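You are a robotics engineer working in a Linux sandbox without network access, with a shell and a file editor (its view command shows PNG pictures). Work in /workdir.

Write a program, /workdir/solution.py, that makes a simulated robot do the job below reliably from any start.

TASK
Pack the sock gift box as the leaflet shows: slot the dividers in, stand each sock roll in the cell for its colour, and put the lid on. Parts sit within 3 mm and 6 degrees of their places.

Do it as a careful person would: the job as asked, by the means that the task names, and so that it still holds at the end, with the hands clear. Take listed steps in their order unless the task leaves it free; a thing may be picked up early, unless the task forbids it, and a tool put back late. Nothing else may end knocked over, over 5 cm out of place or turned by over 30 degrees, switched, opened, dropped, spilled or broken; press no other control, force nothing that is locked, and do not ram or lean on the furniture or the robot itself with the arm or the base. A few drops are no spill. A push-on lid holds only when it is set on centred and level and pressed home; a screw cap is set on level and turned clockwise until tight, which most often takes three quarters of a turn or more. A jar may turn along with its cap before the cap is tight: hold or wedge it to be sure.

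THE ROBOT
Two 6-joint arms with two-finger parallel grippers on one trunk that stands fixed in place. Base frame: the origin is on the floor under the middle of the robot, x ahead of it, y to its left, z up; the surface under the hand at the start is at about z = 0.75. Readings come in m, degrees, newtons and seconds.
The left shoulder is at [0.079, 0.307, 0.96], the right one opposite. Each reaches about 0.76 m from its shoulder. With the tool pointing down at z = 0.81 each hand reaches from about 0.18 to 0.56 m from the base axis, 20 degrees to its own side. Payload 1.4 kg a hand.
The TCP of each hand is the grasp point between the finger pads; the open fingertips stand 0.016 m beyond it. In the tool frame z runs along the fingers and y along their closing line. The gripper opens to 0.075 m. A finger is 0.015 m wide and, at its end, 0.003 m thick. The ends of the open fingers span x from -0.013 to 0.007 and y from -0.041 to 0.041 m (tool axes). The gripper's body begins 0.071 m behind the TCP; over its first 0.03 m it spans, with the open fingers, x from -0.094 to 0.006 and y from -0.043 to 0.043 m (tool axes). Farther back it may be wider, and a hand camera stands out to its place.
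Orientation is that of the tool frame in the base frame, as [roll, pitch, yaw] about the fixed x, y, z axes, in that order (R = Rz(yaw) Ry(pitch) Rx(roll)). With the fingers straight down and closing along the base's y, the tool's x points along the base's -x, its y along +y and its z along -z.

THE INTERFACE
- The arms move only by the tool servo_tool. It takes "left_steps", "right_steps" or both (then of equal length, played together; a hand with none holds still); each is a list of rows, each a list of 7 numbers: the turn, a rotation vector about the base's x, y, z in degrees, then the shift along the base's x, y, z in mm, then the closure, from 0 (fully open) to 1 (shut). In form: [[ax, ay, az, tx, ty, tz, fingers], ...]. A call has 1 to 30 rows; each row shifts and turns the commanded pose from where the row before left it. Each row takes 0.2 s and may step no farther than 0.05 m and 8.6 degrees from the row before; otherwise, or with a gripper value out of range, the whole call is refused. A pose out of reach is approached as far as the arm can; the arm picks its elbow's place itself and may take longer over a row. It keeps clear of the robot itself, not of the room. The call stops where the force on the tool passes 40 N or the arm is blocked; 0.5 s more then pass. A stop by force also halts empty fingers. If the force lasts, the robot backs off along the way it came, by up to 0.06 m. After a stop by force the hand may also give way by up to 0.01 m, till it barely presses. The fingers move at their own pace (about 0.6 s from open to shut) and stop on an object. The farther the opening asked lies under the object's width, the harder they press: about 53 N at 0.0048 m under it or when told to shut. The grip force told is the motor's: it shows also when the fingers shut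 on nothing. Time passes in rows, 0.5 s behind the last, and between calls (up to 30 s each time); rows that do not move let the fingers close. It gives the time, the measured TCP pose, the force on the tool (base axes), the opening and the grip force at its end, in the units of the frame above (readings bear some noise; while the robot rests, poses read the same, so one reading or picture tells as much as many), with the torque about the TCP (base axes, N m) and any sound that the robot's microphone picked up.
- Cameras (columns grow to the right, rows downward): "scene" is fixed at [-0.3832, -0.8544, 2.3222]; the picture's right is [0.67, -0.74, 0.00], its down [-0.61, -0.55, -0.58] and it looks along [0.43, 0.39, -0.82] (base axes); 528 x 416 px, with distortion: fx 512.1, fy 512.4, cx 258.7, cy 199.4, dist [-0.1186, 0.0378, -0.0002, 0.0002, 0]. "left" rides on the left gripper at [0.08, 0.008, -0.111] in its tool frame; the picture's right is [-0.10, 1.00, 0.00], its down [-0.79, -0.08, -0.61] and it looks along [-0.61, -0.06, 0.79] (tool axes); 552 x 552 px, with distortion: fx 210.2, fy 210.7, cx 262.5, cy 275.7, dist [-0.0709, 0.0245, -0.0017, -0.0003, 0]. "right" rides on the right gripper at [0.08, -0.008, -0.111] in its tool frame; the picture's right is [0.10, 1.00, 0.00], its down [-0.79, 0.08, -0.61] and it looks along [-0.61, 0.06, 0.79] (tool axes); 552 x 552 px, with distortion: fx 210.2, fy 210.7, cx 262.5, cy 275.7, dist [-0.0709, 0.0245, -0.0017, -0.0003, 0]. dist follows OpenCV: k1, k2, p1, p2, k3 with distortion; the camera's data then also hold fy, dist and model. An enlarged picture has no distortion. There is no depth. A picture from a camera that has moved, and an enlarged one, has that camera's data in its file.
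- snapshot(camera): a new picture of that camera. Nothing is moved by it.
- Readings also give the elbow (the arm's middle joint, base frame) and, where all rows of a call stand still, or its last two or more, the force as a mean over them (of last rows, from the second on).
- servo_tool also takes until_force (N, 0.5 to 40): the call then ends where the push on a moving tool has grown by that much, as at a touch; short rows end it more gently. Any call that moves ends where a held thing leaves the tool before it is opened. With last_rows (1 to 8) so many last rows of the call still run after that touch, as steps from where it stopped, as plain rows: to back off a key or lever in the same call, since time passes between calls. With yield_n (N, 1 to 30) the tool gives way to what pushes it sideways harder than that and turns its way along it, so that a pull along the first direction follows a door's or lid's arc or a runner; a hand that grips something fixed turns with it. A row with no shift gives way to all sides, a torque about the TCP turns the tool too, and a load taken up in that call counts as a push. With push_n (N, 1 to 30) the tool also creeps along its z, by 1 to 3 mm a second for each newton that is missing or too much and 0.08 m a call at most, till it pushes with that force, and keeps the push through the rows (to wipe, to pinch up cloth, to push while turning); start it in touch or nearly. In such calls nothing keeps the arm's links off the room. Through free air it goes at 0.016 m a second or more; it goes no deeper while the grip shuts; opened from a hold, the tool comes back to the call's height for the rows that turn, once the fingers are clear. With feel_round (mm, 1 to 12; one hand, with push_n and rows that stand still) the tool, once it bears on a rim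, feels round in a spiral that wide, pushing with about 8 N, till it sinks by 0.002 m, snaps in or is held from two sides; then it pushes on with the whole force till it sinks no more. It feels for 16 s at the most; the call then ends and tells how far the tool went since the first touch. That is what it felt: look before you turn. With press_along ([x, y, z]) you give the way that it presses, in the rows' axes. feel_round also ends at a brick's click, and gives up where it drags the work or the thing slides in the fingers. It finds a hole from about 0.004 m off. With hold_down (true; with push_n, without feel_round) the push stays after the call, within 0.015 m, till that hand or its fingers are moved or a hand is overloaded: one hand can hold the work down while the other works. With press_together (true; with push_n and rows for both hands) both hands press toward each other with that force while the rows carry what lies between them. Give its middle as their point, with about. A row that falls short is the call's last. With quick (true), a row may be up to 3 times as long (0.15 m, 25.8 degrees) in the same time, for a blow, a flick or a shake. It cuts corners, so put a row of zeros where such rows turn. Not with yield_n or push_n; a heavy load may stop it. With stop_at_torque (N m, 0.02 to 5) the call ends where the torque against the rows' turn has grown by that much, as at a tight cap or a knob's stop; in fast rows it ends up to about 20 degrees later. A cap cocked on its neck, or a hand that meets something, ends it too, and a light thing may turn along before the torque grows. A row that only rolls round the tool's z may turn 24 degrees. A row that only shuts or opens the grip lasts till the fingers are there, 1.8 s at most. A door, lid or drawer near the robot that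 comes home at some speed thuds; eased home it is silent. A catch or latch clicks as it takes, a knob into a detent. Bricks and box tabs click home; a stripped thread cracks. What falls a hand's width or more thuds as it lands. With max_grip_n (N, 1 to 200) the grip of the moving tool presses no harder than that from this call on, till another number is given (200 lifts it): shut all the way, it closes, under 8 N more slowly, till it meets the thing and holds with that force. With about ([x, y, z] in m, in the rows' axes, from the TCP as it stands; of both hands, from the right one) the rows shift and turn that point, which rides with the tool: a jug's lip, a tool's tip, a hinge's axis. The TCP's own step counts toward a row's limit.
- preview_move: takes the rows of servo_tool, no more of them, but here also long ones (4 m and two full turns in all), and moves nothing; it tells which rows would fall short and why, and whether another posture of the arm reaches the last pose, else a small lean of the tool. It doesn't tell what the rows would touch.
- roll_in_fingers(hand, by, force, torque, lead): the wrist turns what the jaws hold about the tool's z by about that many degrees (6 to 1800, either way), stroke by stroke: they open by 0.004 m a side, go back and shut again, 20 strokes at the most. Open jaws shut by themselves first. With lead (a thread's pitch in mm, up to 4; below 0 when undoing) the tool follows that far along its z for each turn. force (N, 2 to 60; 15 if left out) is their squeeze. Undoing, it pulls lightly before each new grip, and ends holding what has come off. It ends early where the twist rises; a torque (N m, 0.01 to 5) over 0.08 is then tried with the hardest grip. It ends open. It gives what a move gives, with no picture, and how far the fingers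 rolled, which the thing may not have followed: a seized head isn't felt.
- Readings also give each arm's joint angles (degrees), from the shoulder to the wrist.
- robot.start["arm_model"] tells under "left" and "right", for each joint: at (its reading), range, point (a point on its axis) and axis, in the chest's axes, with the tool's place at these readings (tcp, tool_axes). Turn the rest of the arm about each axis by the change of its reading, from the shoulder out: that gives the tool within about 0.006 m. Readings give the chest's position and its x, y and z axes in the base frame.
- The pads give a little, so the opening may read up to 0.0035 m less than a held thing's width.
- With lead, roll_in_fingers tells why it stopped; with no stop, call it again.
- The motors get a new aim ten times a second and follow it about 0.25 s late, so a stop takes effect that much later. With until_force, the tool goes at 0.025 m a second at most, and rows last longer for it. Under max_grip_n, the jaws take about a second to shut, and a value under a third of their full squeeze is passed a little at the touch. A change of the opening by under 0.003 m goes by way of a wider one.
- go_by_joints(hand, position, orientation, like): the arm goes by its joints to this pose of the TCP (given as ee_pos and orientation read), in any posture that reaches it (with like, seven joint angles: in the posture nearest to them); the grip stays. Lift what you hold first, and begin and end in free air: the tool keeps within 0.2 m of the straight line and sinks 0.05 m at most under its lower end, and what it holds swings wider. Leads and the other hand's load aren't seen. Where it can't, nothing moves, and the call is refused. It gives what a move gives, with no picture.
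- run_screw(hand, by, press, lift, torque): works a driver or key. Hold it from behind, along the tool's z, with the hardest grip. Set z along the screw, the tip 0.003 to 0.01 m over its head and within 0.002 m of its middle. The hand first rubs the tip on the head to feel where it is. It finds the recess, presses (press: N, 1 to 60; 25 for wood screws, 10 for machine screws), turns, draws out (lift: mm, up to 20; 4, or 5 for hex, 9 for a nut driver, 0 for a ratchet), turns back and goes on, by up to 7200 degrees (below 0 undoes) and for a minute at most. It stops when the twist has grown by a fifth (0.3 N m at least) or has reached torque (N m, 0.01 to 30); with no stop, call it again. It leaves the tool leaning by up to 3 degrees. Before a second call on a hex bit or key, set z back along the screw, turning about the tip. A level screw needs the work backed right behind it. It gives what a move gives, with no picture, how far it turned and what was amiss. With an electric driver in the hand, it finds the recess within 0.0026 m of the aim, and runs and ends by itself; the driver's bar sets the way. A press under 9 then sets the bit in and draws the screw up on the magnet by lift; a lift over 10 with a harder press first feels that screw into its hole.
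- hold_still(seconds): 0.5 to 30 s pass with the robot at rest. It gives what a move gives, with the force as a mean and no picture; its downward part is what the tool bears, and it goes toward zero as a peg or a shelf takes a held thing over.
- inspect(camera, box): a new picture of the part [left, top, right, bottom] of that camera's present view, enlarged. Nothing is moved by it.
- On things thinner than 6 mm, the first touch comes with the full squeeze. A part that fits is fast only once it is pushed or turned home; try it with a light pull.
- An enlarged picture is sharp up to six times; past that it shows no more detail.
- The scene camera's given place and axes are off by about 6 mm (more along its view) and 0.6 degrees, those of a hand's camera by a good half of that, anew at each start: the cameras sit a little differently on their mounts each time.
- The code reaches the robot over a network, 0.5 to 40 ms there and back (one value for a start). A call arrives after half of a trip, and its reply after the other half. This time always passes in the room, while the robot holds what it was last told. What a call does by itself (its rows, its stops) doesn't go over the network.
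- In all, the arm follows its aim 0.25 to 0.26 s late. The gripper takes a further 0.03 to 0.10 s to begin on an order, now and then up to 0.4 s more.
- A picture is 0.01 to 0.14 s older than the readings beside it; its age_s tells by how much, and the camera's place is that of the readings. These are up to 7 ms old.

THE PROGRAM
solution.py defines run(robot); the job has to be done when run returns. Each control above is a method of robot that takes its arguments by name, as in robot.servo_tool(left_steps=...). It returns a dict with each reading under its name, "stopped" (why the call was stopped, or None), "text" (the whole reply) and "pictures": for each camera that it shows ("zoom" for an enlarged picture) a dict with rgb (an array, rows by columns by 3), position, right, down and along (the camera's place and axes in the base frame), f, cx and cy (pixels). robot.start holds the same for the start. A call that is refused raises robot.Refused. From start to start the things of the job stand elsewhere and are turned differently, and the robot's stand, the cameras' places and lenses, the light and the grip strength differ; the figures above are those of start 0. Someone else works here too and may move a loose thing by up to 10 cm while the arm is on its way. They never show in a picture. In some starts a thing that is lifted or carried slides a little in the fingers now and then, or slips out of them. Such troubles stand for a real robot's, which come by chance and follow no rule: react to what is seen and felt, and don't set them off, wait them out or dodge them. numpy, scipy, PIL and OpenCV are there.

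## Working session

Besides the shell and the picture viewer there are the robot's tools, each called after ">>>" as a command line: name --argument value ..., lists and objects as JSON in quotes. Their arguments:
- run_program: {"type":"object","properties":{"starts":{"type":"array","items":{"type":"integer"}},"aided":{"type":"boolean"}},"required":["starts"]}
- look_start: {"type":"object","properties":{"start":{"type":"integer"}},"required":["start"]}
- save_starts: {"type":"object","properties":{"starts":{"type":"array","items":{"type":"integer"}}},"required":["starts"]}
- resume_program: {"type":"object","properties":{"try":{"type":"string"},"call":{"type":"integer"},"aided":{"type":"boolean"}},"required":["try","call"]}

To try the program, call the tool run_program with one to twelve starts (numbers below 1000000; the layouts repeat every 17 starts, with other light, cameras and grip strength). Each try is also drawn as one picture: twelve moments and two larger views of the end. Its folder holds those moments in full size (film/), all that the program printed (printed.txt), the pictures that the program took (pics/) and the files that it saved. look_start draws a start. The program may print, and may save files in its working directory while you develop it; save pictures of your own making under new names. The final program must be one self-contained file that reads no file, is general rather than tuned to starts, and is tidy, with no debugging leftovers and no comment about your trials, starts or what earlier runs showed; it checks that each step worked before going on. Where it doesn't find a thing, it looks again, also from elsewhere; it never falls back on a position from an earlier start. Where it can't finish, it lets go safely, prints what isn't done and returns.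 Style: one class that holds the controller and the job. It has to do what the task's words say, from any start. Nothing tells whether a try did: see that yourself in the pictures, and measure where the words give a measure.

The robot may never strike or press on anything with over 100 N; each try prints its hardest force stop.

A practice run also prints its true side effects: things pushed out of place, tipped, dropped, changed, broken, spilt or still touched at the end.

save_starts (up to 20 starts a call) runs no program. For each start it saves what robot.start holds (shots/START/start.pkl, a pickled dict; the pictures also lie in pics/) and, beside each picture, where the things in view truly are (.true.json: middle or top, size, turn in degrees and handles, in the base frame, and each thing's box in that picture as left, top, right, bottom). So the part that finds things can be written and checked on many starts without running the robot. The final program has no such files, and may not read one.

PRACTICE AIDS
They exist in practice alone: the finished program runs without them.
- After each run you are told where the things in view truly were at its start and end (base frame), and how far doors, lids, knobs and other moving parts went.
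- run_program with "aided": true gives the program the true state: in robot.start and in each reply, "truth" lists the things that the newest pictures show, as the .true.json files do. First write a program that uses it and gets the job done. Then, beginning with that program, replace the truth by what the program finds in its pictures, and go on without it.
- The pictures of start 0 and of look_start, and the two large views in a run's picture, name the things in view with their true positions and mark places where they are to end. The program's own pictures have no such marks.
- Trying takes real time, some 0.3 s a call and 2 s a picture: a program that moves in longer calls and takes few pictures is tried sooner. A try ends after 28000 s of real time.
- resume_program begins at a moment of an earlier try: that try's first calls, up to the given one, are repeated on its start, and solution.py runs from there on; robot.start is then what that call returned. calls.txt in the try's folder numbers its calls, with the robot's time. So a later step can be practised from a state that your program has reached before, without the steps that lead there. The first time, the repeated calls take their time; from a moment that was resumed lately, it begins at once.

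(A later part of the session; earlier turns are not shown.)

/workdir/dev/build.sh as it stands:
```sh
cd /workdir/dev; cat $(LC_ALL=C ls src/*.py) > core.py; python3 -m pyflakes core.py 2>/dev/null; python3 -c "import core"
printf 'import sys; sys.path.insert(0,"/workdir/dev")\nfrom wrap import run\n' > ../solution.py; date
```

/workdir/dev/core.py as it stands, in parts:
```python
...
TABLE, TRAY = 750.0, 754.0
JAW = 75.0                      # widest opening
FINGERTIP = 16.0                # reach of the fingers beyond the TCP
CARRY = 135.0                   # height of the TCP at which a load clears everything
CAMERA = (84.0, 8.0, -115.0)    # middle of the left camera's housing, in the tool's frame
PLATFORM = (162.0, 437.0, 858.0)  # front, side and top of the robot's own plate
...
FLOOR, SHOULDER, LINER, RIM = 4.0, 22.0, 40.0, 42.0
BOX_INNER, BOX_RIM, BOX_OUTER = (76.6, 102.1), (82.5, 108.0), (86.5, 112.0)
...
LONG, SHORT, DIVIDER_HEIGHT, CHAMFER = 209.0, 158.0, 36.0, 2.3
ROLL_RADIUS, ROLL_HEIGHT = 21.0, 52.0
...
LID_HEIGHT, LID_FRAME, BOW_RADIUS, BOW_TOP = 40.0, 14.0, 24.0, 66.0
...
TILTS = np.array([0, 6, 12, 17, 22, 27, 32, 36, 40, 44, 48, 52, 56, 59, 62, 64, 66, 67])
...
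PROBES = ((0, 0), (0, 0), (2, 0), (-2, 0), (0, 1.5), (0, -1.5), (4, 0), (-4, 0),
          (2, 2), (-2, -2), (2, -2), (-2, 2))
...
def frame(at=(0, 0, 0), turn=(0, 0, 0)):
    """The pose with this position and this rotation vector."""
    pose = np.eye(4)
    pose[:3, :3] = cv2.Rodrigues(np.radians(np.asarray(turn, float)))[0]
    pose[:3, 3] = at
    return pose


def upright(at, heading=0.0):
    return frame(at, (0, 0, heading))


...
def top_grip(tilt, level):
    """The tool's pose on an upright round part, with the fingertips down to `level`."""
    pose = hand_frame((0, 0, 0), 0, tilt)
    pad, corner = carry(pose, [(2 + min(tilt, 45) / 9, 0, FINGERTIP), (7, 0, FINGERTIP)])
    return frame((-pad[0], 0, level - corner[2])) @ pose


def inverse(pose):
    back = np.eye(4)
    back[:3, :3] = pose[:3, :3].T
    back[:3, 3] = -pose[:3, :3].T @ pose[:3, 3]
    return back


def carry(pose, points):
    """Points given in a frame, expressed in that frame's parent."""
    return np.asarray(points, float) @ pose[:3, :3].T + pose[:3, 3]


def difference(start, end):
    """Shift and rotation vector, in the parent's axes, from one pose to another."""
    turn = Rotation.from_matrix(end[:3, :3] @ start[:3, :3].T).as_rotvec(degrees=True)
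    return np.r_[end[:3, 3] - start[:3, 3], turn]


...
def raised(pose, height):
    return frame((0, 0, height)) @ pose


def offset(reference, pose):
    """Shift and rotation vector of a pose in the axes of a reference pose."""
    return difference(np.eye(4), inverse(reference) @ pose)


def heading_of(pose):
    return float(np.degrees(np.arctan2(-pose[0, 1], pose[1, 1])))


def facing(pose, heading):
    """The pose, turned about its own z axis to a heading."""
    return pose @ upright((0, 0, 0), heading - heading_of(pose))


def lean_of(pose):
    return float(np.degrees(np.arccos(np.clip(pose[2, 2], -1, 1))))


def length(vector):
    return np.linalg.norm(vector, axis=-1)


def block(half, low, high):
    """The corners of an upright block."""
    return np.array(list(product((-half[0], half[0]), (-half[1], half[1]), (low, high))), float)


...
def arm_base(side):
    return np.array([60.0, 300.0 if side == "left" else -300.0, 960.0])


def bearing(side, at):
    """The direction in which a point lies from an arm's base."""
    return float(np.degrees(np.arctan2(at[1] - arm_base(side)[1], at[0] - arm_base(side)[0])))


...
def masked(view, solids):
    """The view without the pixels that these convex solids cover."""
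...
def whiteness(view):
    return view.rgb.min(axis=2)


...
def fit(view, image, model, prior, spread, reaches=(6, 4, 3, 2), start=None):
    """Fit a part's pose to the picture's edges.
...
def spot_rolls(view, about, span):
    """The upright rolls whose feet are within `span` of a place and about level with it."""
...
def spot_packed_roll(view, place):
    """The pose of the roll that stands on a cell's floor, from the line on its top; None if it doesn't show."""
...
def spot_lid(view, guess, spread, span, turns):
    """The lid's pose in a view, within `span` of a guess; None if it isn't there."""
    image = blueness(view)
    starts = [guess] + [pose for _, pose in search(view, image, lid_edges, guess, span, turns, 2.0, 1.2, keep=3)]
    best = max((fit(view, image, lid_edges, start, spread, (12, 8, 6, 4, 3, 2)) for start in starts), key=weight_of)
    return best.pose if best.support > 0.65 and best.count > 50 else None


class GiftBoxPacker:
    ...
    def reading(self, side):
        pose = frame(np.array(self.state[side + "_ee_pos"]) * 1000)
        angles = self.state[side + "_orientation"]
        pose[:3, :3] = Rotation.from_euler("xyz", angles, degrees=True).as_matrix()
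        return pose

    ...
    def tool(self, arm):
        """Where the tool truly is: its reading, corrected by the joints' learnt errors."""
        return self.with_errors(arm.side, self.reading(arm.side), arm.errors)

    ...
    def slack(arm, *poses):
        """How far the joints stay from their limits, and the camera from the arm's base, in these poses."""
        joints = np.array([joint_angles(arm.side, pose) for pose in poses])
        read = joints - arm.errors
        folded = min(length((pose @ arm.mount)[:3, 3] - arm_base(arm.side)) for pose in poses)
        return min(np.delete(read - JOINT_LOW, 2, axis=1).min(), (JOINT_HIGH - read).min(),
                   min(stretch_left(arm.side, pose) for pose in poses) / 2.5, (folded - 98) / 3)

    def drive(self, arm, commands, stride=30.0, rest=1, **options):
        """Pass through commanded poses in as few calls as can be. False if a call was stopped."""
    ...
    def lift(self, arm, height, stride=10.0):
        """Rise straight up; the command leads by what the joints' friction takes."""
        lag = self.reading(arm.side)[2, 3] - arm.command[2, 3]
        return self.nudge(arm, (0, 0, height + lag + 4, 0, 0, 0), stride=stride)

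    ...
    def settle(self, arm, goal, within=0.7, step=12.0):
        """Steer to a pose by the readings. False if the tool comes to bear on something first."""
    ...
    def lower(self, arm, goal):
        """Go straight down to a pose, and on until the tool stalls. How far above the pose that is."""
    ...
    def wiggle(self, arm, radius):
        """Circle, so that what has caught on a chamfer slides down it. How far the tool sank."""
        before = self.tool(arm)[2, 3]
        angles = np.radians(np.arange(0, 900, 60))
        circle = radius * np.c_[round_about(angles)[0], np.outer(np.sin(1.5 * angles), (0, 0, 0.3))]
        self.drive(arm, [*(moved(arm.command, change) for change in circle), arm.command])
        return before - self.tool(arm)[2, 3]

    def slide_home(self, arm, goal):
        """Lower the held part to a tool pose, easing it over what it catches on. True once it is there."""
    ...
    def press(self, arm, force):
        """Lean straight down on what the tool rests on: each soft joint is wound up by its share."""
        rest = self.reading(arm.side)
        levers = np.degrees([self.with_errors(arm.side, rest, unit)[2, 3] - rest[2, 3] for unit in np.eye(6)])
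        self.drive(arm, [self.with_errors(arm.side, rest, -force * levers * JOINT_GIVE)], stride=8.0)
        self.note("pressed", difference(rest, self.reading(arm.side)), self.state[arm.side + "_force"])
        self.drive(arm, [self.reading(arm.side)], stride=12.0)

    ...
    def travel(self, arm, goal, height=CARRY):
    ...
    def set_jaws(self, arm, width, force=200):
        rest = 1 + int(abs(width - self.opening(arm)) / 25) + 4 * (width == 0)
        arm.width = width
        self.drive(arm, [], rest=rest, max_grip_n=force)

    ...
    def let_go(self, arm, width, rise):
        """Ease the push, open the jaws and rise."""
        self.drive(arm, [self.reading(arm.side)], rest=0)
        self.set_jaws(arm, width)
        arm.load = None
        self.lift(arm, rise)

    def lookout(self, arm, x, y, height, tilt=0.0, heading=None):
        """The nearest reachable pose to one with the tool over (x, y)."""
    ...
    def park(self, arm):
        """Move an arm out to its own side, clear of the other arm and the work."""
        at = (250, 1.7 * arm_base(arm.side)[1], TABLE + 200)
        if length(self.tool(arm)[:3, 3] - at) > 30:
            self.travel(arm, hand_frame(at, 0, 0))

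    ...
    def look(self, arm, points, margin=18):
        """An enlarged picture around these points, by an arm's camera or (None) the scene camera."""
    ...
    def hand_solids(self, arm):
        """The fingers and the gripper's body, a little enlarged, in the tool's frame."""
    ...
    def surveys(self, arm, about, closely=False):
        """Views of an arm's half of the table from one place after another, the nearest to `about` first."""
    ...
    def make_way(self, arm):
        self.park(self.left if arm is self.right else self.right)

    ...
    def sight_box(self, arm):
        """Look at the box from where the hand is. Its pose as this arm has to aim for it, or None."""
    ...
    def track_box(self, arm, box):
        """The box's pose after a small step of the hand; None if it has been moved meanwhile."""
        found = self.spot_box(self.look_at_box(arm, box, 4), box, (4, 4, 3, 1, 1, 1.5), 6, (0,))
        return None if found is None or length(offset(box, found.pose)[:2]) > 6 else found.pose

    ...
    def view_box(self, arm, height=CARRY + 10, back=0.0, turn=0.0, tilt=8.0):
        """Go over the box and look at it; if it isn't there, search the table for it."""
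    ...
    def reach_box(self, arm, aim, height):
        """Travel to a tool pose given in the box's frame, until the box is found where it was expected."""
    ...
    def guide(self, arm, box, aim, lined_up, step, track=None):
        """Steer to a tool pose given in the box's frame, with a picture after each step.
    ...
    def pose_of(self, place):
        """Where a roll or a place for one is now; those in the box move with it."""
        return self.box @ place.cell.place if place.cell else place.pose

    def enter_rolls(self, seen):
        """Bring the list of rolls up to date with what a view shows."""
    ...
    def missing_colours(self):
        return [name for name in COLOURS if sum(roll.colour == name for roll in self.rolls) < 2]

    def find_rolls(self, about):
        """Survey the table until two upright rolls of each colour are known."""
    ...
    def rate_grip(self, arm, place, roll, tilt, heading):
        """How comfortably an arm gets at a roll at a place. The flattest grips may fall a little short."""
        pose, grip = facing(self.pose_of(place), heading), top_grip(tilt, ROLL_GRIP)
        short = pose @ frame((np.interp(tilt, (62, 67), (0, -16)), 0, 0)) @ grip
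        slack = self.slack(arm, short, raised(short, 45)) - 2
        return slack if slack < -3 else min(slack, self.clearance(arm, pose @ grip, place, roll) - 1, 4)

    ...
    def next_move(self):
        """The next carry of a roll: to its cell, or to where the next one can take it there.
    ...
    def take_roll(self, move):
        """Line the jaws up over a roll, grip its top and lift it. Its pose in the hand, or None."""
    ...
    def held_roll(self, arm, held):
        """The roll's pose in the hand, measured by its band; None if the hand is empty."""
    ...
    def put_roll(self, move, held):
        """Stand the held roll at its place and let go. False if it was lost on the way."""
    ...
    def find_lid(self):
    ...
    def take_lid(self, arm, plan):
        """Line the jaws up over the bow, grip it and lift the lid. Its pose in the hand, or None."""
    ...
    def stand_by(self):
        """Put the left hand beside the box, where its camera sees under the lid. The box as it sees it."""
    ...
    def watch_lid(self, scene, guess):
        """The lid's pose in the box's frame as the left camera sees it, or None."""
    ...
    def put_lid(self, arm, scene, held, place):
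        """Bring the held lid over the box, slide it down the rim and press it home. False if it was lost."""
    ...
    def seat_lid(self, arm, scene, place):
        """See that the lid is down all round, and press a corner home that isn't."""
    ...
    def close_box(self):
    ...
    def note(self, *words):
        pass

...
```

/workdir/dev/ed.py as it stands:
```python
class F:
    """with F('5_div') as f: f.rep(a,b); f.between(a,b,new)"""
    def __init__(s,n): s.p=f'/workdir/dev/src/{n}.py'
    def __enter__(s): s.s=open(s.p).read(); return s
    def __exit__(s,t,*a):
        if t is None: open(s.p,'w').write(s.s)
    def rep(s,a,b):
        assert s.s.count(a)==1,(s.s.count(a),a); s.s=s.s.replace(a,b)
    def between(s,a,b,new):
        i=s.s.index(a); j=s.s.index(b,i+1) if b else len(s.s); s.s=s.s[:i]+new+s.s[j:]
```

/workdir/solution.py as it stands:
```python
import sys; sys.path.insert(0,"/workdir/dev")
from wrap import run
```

```bash
cd /workdir/dev; python3 - <<'E'
from ed import F
with F('3_motion') as f:
    f.between('    def slide_home(','    def press(','''    def slide_home(self, arm, goal):
        """Lower the held part to a tool pose, easing it over what it catches on. How far short it ends."""
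        height = self.lower(arm, goal)
        while height > 6 and (self.wiggle(arm, 2.5) > 3.5 or self.wiggle(arm, 4) > 2.5):
            eased = self.tool(arm)[2, 3] - goal[2, 3]
            self.note("caught", height, eased)
            height = self.lower(arm, goal)
            if height > eased - 4:
                break
        self.note("home", height)
        return height

''')
    f.rep('''        self.drive(arm, [self.reading(arm.side)], rest=0)
        self.set_jaws(arm, width)''','''        if self.reading(arm.side)[2, 3] - arm.command[2, 3] > 4:
            self.drive(arm, [self.reading(arm.side)], rest=0)
        self.set_jaws(arm, width)''')
    f.rep('''    def opening(self, arm):''','''    def other(self, arm):
        return self.left if arm is self.right else self.right

    def opening(self, arm):''')
with F('4_sight') as f:
    f.between('    def make_way(','    # --------------------------------------------------------------- the box','')
    f.s=f.s.replace('self.make_way(arm)','self.park(self.other(arm))')
with F('9_run') as f:
    f.rep('self.make_way(self.right)','self.park(self.left)')
with F('5_div') as f:
    f.rep('''        return self.held_divider(arm, plan.size, held, (0.1, 0.4, 0.1, 0.05, 0.1, 0.5), 0)

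    def held_divider(self, arm, size, held, spread=(0.1, 0.04, 3, 0.05, 5, 0.04), beyond=2.2):''','''        return self.held_divider(arm, plan.size, held, 0, (0.1, 0.4, 0.1, 0.05, 0.1, 0.5))

    def held_divider(self, arm, size, held, beyond, spread=(0.1, 0.04, 3, 0.05, 5, 0.04)):''')
    f.rep('''        for along, across in PROBES:
''','''        for attempt, (along, across) in enumerate(PROBES):
''')
    f.rep('''            held = self.held_divider(arm, size, held)
            aim =''','''            held = self.held_divider(arm, size, held, 1.4 if attempt == 1 else 4.5)
            aim =''')
    f.rep('''                if self.slide_home(arm, box @ aim):
                    return True
                held = self.held_divider(arm, size, held)
''','''                if self.slide_home(arm, box @ aim) < DIVIDER_HEIGHT / 2 - 2:
                    return True
                held = self.held_divider(arm, size, held, 4.5)
''')
    f.rep('''            found = fit(view, whiteness(view), partial(divider_edges, size=size), box @ place,
                        (0.5, 0.2, 4, 0.05, 2, 0.1), (6, 4, 2))
''','''            fit_from = partial(fit, view, whiteness(view), partial(divider_edges, size=size), box @ place,
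                               (0.5, 0.2, 6, 0.05, 3, 0.1), (6, 4, 2))
            found = max((fit_from(box @ place @ frame((0, 0, up), (0, pitch, 0)))
                         for up, pitch in ((0, 0), *product((5, 10, 15), (-3, 0, 3)))), key=weight_of)
''')
    f.rep('''        for _ in range(4):
            ends = self.check_divider''','''        for force in (8, 8, 11, 11, 14, 14):
            ends = self.check_divider''')
    f.rep('ends.max() / 2)), 8)','ends.max())), force)')
with F('6_rolls') as f:
    f.rep('''                self.rolls.append(Record(**vars(sight), cell=cells[0] if cells else None,
                                         done=False, correction=np.zeros(2), misses=0))
''','''                self.rolls.append(Record(**vars(sight), cell=cells[0] if cells else None, done=False, misses=0))

    def forget(self, roll):
        self.rolls = [other for other in self.rolls if other is not roll]
''')
    f.between('    def clearance(','    def rate_grip(','''    def room_around(self, points, but=None, rim=RIM):
        """How far each point stays from the table, the robot's plate, the box, the lid and the rolls."""
        gaps = [points[:, 2] - TRAY, (np.abs(points) - PLATFORM).max(axis=1) - 10]
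        for pose, top in ((self.box, rim), (self.lid, LID_HEIGHT)):
            gaps.append((np.abs(carry(inverse(pose), points)) - (*BOX_OUTER, top)).max(axis=1))
        posts = [(self.pose_of(roll), ROLL_RADIUS, ROLL_HEIGHT) for roll in self.rolls if roll is not but]
        for pose, radius, top in [(self.lid, BOW_RADIUS, BOW_TOP), *posts]:
            beside = points - carry(pose, (0, 0, top))
            gaps.append(np.maximum(length(beside[:, :2]) - radius, beside[:, 2]))
        return np.min(gaps, axis=0)

    def camera_room(self, arm, *tools):
        middle = np.multiply(CAMERA, (1, 1 if arm is self.left else -1, 1))
        return self.room_around(np.array([carry(tool, middle) for tool in tools])).min() - 18

    def clearance(self, arm, tool, place, roll):
        """How far the fingers and the camera stay from other things when the tool has a roll at a place."""
        outline = [(7, z) for z in range(16, -33, -4)] + [(z - 19, z) for z in range(16, -13, -4)] + [(2, 16)]
        half = ROLL_RADIUS + (3.5 if place.cell else 6)
        fingers = [(x, s * (half + np.interp(z, (-32, -12, 16), (16, 8, 3))), z) for x, z in outline for s in (-1, 1)]
        return min(self.camera_room(arm, tool),
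                   self.room_around(carry(tool, fingers), roll, RIM - 5 * bool(place.cell)).min())

''')
    f.rep('''                merit = np.minimum(take[:, 0], put[:, 0]) - 0.04 * np.abs(TILTS - 22) - waiting[r].misses
                k = merit.argmax()
                moves.append(Record(merit=merit[k] - 0.3 * (arm is self.right), arm=arm, roll=waiting[r],
                                    place=places[end], tilt=TILTS[k], take=take[k, 1], put=put[k, 1]))
''','''                merit = (np.minimum(take[:, 0], put[:, 0]) - 0.04 * np.abs(TILTS - 22) - waiting[r].misses
                         - abs(bearing(side, self.pose_of(places[start])[:, 3])) / 80)
                k = merit.argmax()
                moves.append(Record(merit=merit[k], arm=arm, roll=waiting[r], place=places[end],
                                    tilt=TILTS[k], take=take[k, 1], put=put[k, 1]))
''')
    f.between('    def sight_roll(','    def take_roll(','''    def packed_roll(self, arm, place):
        return spot_packed_roll(self.look(arm, carry(place, block((32, 32), 30, ROLL_HEIGHT)), 0), place)

    def sight_roll(self, arm, roll):
        """Look for a roll where it should be. Its pose as this arm has to aim for it, or None."""
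        box = self.sight_box(arm) if roll.cell else None
        pose = None if box is None else self.packed_roll(arm, box @ roll.cell.place)
        if pose is not None:
            return pose
        at = self.pose_of(roll)[:3, 3]
        for span in (45, 125):
            seen = spot_rolls(self.look(arm, at + block((span, span), 15, ROLL_HEIGHT), 0), at, span)
            self.enter_rolls(seen)
            if seen and length(seen[0].pose[:2, 3] - at[:2]) < 28 and seen[0].colour == roll.colour:
                return seen[0].pose
        self.forget(roll)
        return None

''')
    f.rep('self.make_way(arm)','self.park(self.other(arm))')
    f.rep('''        self.rolls = [other for other in self.rolls if other is not roll]
        return self.held_roll''','''        self.forget(roll)
        return self.held_roll''')
    f.between('    def put_roll(',None,'''    def put_roll(self, move, held):
        """Stand the held roll at its place and let go. False if it was lost on the way."""
        arm, cell = move.arm, move.place.cell
        for _ in range(5):
            if cell:
                place = facing(cell.place, move.put - heading_of(self.box))
                box = self.reach_box(arm, raised(place, 68) @ inverse(held), CARRY)
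            else:
                place = facing(move.place.pose, move.put)
                self.travel(arm, raised(place, 60) @ inverse(held))
            held = self.held_roll(arm, held)
            if held is None:
                return False
            if cell:
                too_deep = max(RIM - FLOOR - 1 - carry(inverse(held), (7, 0, FINGERTIP))[2], 0)
                height = self.sink_roll(arm, box, raised(place, too_deep) @ inverse(held))
            else:
                self.settle(arm, raised(place, 1) @ inverse(held), 1.0)
                height = offset(place, self.tool(arm) @ held)[2]
            if height < 7:
                self.let_go(arm, 2 * ROLL_RADIUS + 7, 45 + 1.5 * max(0, move.tilt - 40))
                return True
            self.lift(arm, 40)
        raise RuntimeError(f"a {move.roll.colour} roll would not go down into its place")

    def sink_roll(self, arm, box, aim):
        """Guide the held roll into its cell, down to just over the floor. How far short it ends."""

        def over_cell(miss):
            return length(miss[:2]) < 1.8 and length(miss[3:5]) < 1.5 and miss[2] > -5

        def centred(miss):
            return length(miss[:2]) < 0.6 and miss[2] > -1.5

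        box = self.guide(arm, box, raised(aim, 48), over_cell, 12.0)
        if box is not None:
            self.settle(arm, raised(box @ aim, 12), 3.0)
            box = self.track_box(arm, box)
        if box is not None:
            box = self.guide(arm, box, raised(aim, 3), centred, 8.0)
        self.note("stood", None if box is None else difference(self.tool(arm), box @ aim))
        return np.inf if box is None else difference(box @ aim, self.tool(arm))[2]

    def check_rolls(self, arm, rolls, stands):
        """Measure rolls in the box, from one stand after another while some seem to be out of place."""
        sights = [[] for _ in rolls]
        for roll in rolls:
            roll.done = False
        for stand in stands:
            box = self.view_box(arm, *stand) if stand else self.sight_box(arm)
            for roll, misses in zip(rolls, sights):
                pose = None if box is None or roll.done else self.packed_roll(arm, box @ roll.cell.place)
                if pose is not None:
                    misses.append(offset(box @ roll.cell.place, pose @ frame((0, 0, ROLL_HEIGHT)))[:2])
                    self.note("judged", roll.colour, misses[-1], len(misses))
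                    roll.done = length(np.mean(misses, axis=0)) < min(2.2 + roll.misses / 3, 2.8)
            if all(roll.done for roll in rolls):
                return True
        for roll, misses in zip(rolls, sights):
            roll.misses += 0.5 * (not roll.done)
            if not misses:
                self.forget(roll)
        return False

    def carry_roll(self, move):
        arm, roll, cell = move.arm, move.roll, move.place.cell
        self.note("move", arm.side, roll.colour, self.pose_of(roll)[:2, 3], "to", cell and cell.colour,
                  self.pose_of(move.place)[:2, 3], "tilt", move.tilt, move.take, move.put, move.merit)
        held = self.take_roll(move)
        if held is None:
            roll.misses += 0.5
        elif self.put_roll(move, held):
            roll.cell, roll.pose = cell, self.pose_of(move.place)
            self.rolls.append(roll)
            if cell and cell.colour == roll.colour:
                self.check_rolls(arm, [roll], (None, *OVERVIEWS[:1]))

    def rolls_done(self):
        return sum(roll.done for roll in self.rolls)

    def fill_cells(self):
        about = self.box[:2, 3] + (0, 400)
        for _ in range(45):
            packed = [roll for roll in self.rolls if roll.cell and roll.cell.colour == roll.colour]
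            if len(packed) == len(self.cells) and self.check_rolls(self.right, packed, OVERVIEWS):
                return
            if self.missing_colours():
                self.find_rolls(about)
            move = self.next_move()
            about = self.pose_of(move.roll)[:2, 3]
            self.carry_roll(move)

''')
with F('0_head') as f:
    f.rep('''# Where to aim, beside''','''# Stands for looking into the box: height, distance short of its middle, turn and tilt of the hand.
OVERVIEWS = ((160, -75, 0, 0), (170, -60, 30, 0), (170, -60, -30, 0))
# Where to aim, beside''')
with F('7_lid') as f:
    f.between('    def find_lid(','    def take_lid(','''    def find_lid(self, arm):
        about = self.box[:2, 3] + (200, 0) if self.lid is None else self.lid[:2, 3]
        for view in chain(self.surveys(arm, about), self.surveys(self.other(arm), about)):
            found = spot_lid(view, upright((*about, TABLE)), (15, 15, 4, 1.5, 1.5, 4), 300, range(-88, 89, 4))
            if found is not None:
                self.lid = upright((*found[:2, 3], TABLE), heading_of(found))
                return
        raise RuntimeError("the lid wasn't found")

    def plan_lid(self, tried):
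        """The arm, the grip on the bow and the way round on the box that suit best, unlike those tried."""
        plans = []
        for arm, tilt, turn, put in product(self.arms.values(), range(10, 62, 3), range(-50, 51, 10), (0, 180)):
            heading = bearing(arm.side, self.lid[:, 3]) + turn - heading_of(self.lid)
            grip = upright((0, 0, 0), heading) @ top_grip(tilt, LID_HEIGHT + 4)
            place = upright((0, 0, SHOULDER), put)
            ends = (self.lid @ grip, self.box @ place @ grip)
            ease = min(self.slack(arm, *ends, *(raised(end, 65) for end in ends)), self.camera_room(arm, *ends), 7)
            like = sum(length(offset(plan.grip, grip)[3:]) < 15 for plan in tried)
            merit = ease - 0.1 * abs(tilt - 22) - abs(turn) / 50 - 0.7 * like
            plans.append(Record(merit=merit, arm=arm, grip=grip, place=place))
        return max(plans, key=lambda plan: plan.merit)

''')
    f.rep('''                self.find_lid()
''','''                self.find_lid(arm)
''')
    f.between('    def stand_by(','    def watch_lid(','''    def stand_by(self, arm):
        """Put a hand beside the box, where its camera sees under the lid. The box as it sees it."""
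        side = np.sign(arm_base(arm.side)[1])
        arm.width = 0
        for _ in range(4):
            x, y = self.box[:2, 3] + (-60, side * 185)
            self.travel(arm, self.lookout(arm, max(x, 270), y, 200, 12, -side * 15), 200)
            expected, box = self.box, self.sight_box(arm)
            if box is not None and length(offset(expected, box)[:2]) < 20:
                return box
        raise RuntimeError("the box can't be seen")

''')
    f.rep("as the left camera sees it","as the watching hand sees it")
    f.rep("view = self.look(self.left, np.vstack","view = self.look(scene.arm, np.vstack")
    f.rep("        view = masked(view, [carry(self.tool(self.right), part) for part in self.hand_solids(self.right)])","        carrier = self.other(scene.arm)\n        view = masked(view, [carry(self.tool(carrier), part) for part in self.hand_solids(carrier)])")
    f.rep("scene.box = self.stand_by()","scene.box = self.stand_by(scene.arm)")
    f.rep("elif self.slide_home(arm, box @ aim):","elif self.slide_home(arm, box @ aim) < 8:")
    f.between('    def close_box(',None,'''    def close_box(self):
        tried = []
        for _ in range(8):
            plan = self.plan_lid(tried)
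            arm = plan.arm
            self.note("plan", arm.side, plan.merit, 180 - lean_of(plan.grip), heading_of(plan.grip))
            self.park(arm)
            scene = Record(arm=self.other(arm), box=self.stand_by(self.other(arm)))
            held = self.take_lid(arm, plan)
            if held is not None and self.put_lid(arm, scene, held, plan.place):
                self.let_go(arm, JAW, 50)
                self.seat_lid(arm, scene, plan.place)
                return
            arm.load = None
            tried.append(plan)
        raise RuntimeError("the lid could not be taken")

''')
with F('0_head') as f: f.rep('from itertools import islice','from itertools import chain, islice')
with F('9_run') as f: f.rep('self.find_lid()','self.find_lid(self.right)')
E
bash build.sh; grep -n make_way core.py; cat plansim.py
```

```text
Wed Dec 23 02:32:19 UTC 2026
from tools import *
import json,copy,time
base=packer(view('011_start7',27))
def layout(k):
    T={}
    for f in glob.glob(f'/workdir/shots/{k}/pics/*.true.json'):
        d=json.load(open(f)); d=d if isinstance(d,list) else d.get('things',d)
        for t in d: T[(t['name'],tuple(t['centre']))]=t
    p=copy.deepcopy(base); p.left.errors*=0; p.right.errors*=0
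    p.cells=[Record(colour=c, place=upright((x, y, FLOOR))) for row, x in zip(PATTERN, grid_lines(3)[::-1]) for c, y in zip(row, grid_lines(4)[::-1])]; p.free_spots=[]
    b=[t for t in T.values() if t['name']=='gift box'][0]; p.box=upright((b['centre'][0]*1000,b['centre'][1]*1000,750)); p.lid=p.box@frame((205,0,0)); p.rolls=[]
    p.enter_rolls([Record(pose=upright(np.array(t['centre'])*1000-(0,0,26)),colour=t['name'].split()[0]) for t in T.values() if 'roll' in t['name']])
    return p
if __name__=='__main__':
  for k in map(int,sys.argv[1:]):
    p=layout(k); o=[]; t0=time.time()
    try:
        while not all(r.done for r in p.rolls) and len(o)<30:
            m=p.next_move(); r=m.roll
            if not r.cell: p.free_spots.append(r.pose)
            r.cell,r.pose=m.place.cell,p.pose_of(m.place); r.done=bool(r.cell) and r.cell.colour==r.colour
            o.append(f"{m.arm.side[0].upper()}{m.tilt}{r.colour[:3] if not r.done else ''}{'' if r.done else '>c' if r.cell else '>s'}({m.merit:.0f})")
    except RuntimeError as e: o.append(('FAIL',[(r.colour,r.pose[:2,3]) for r in p.rolls if not r.done]))
    print(k,p.box[:2,3],len(p.rolls),f'{time.time()-t0:.0f}s',*o)
```

```bash
cd /workdir/dev; python3 - <<'E'
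from ed import F
with F('6_rolls') as f:
    f.rep('''            self.carry_roll(move)

''','''            self.carry_roll(move)
        raise RuntimeError("the rolls don't stay in their places")

''')
E
bash build.sh; sed -i "s/    print(k,p.box\[:2,3\]/    l=p.plan_lid([]); print(l.arm.side[0],round(180-lean_of(l.grip)),round(l.merit,1),k,p.box[:2,3]/" plansim.py; (python3 plansim.py 0 1 2 3 4 5 6 7 8 > /tmp/p1 &  python3 plansim.py 9 10 11 12 13 14 15 16 > /tmp/p2; wait); cat /tmp/p1 /tmp/p2 | cut -c1-200
```

```text
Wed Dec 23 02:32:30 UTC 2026
r 22 7.0 0 [ 390. -200.] 10 3s R48(2) R22(3) R22(3) R22(3) L40(3) L36(3) R22(3) L27(3) L48(3) L32(3)
r 22 7.0 1 [ 390. -200.] 10 3s R32(3) R27(3) R22(3) R40(3) R32(3) R22(3) R22(3) L27(3) L22(4) L32(3)
r 52 0.6 2 [ 490. -100.] 10 5s L27red>c(4) R22(4) L44(3) L44(3) L36(3) L36(3) R22(3) L64gre>c(2) L36(3) L22(4) L22(4) L36(3)
r 52 -1.7 3 [490. -50.] 10 2s L44(3) L36(3) L36(3) L32(3) L36(3) L27(3) R22(3) L22(4) L22(4) L27(3)
r 40 5.2 4 [ 440. -100.] 10 2s L44(3) L36(3) L36(3) R27(3) L27(3) L36(3) L40(3) L22(4) L22(4) L27(4)
l 37 5.5 5 [390.   0.] 10 3s L22(4) L22(4) L22(4) L22(3) L22(4) L27(4) R22(3) L22(4) L22(4) L36(3)
r 46 3.2 6 [ 490. -150.] 10 4s L27red>c(4) R22(4) L56(2) R36(3) L44(3) L44(3) L44(3) R22(3) L27(4) L27(4) L64(2)
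l 28 6.4 7 [340.   0.] 10 3s L17(4) L22(4) L27(4) L36(3) L17(3) L36(3) L22(3) L22(4) L22(4) L27(3)
r 37 5.5 8 [ 440. -150.] 10 3s R36(3) L44(3) L44(3) R22(3) R22(3) R22(3) L59(2) L22(4) L27(4) L36(3)
r 37 5.5 9 [ 440. -150.] 10 3s R32(3) L44(3) L44(3) R22(3) R22(3) L36(3) L32(3) L44(3) L27(4) L36(3)
r 34 5.8 10 [390. -50.] 10 3s L27(4) L22(4) L27(4) L36(3) L22(4) L36(3) L27(3) L22(4) L22(4) L27(3)
r 52 0.6 11 [ 490. -100.] 10 3s R48(2) L44(3) L44(3) L36(3) L36(3) R22(3) L52(2) L22(4) L22(4) L36(3)
r 25 6.7 12 [ 390. -150.] 10 3s R32(3) L40(3) L36(3) R22(3) R22(3) L27(3) L36(3) L22(3) L22(4) L27(3)
r 46 3.2 13 [ 490. -150.] 10 13s R40(3) L56(2) L27(3) R27(3) R27(3) R22(3) L40(2) L27(4) L27(4) L64gre>s(-1) L22gre>s(3) R22(3)
l 28 6.4 14 [340.   0.] 10 3s L17(4) L22(4) L27(4) L22(4) L17(4) L36(3) L22(3) L22(4) L22(3) L27(3)
r 22 7.0 15 [ 340. -100.] 10 3s L32(3) L27(4) L22(4) L22(3) L32(3) L22(3) L32(3) L36(3) L22(4) L22(3)
r 25 6.7 16 [340. -50.] 10 3s L22(4) L22(4) L22(4) L22(3) L32(3) L17(3) R22(3) L22(4) L27(4) L36(2)
```

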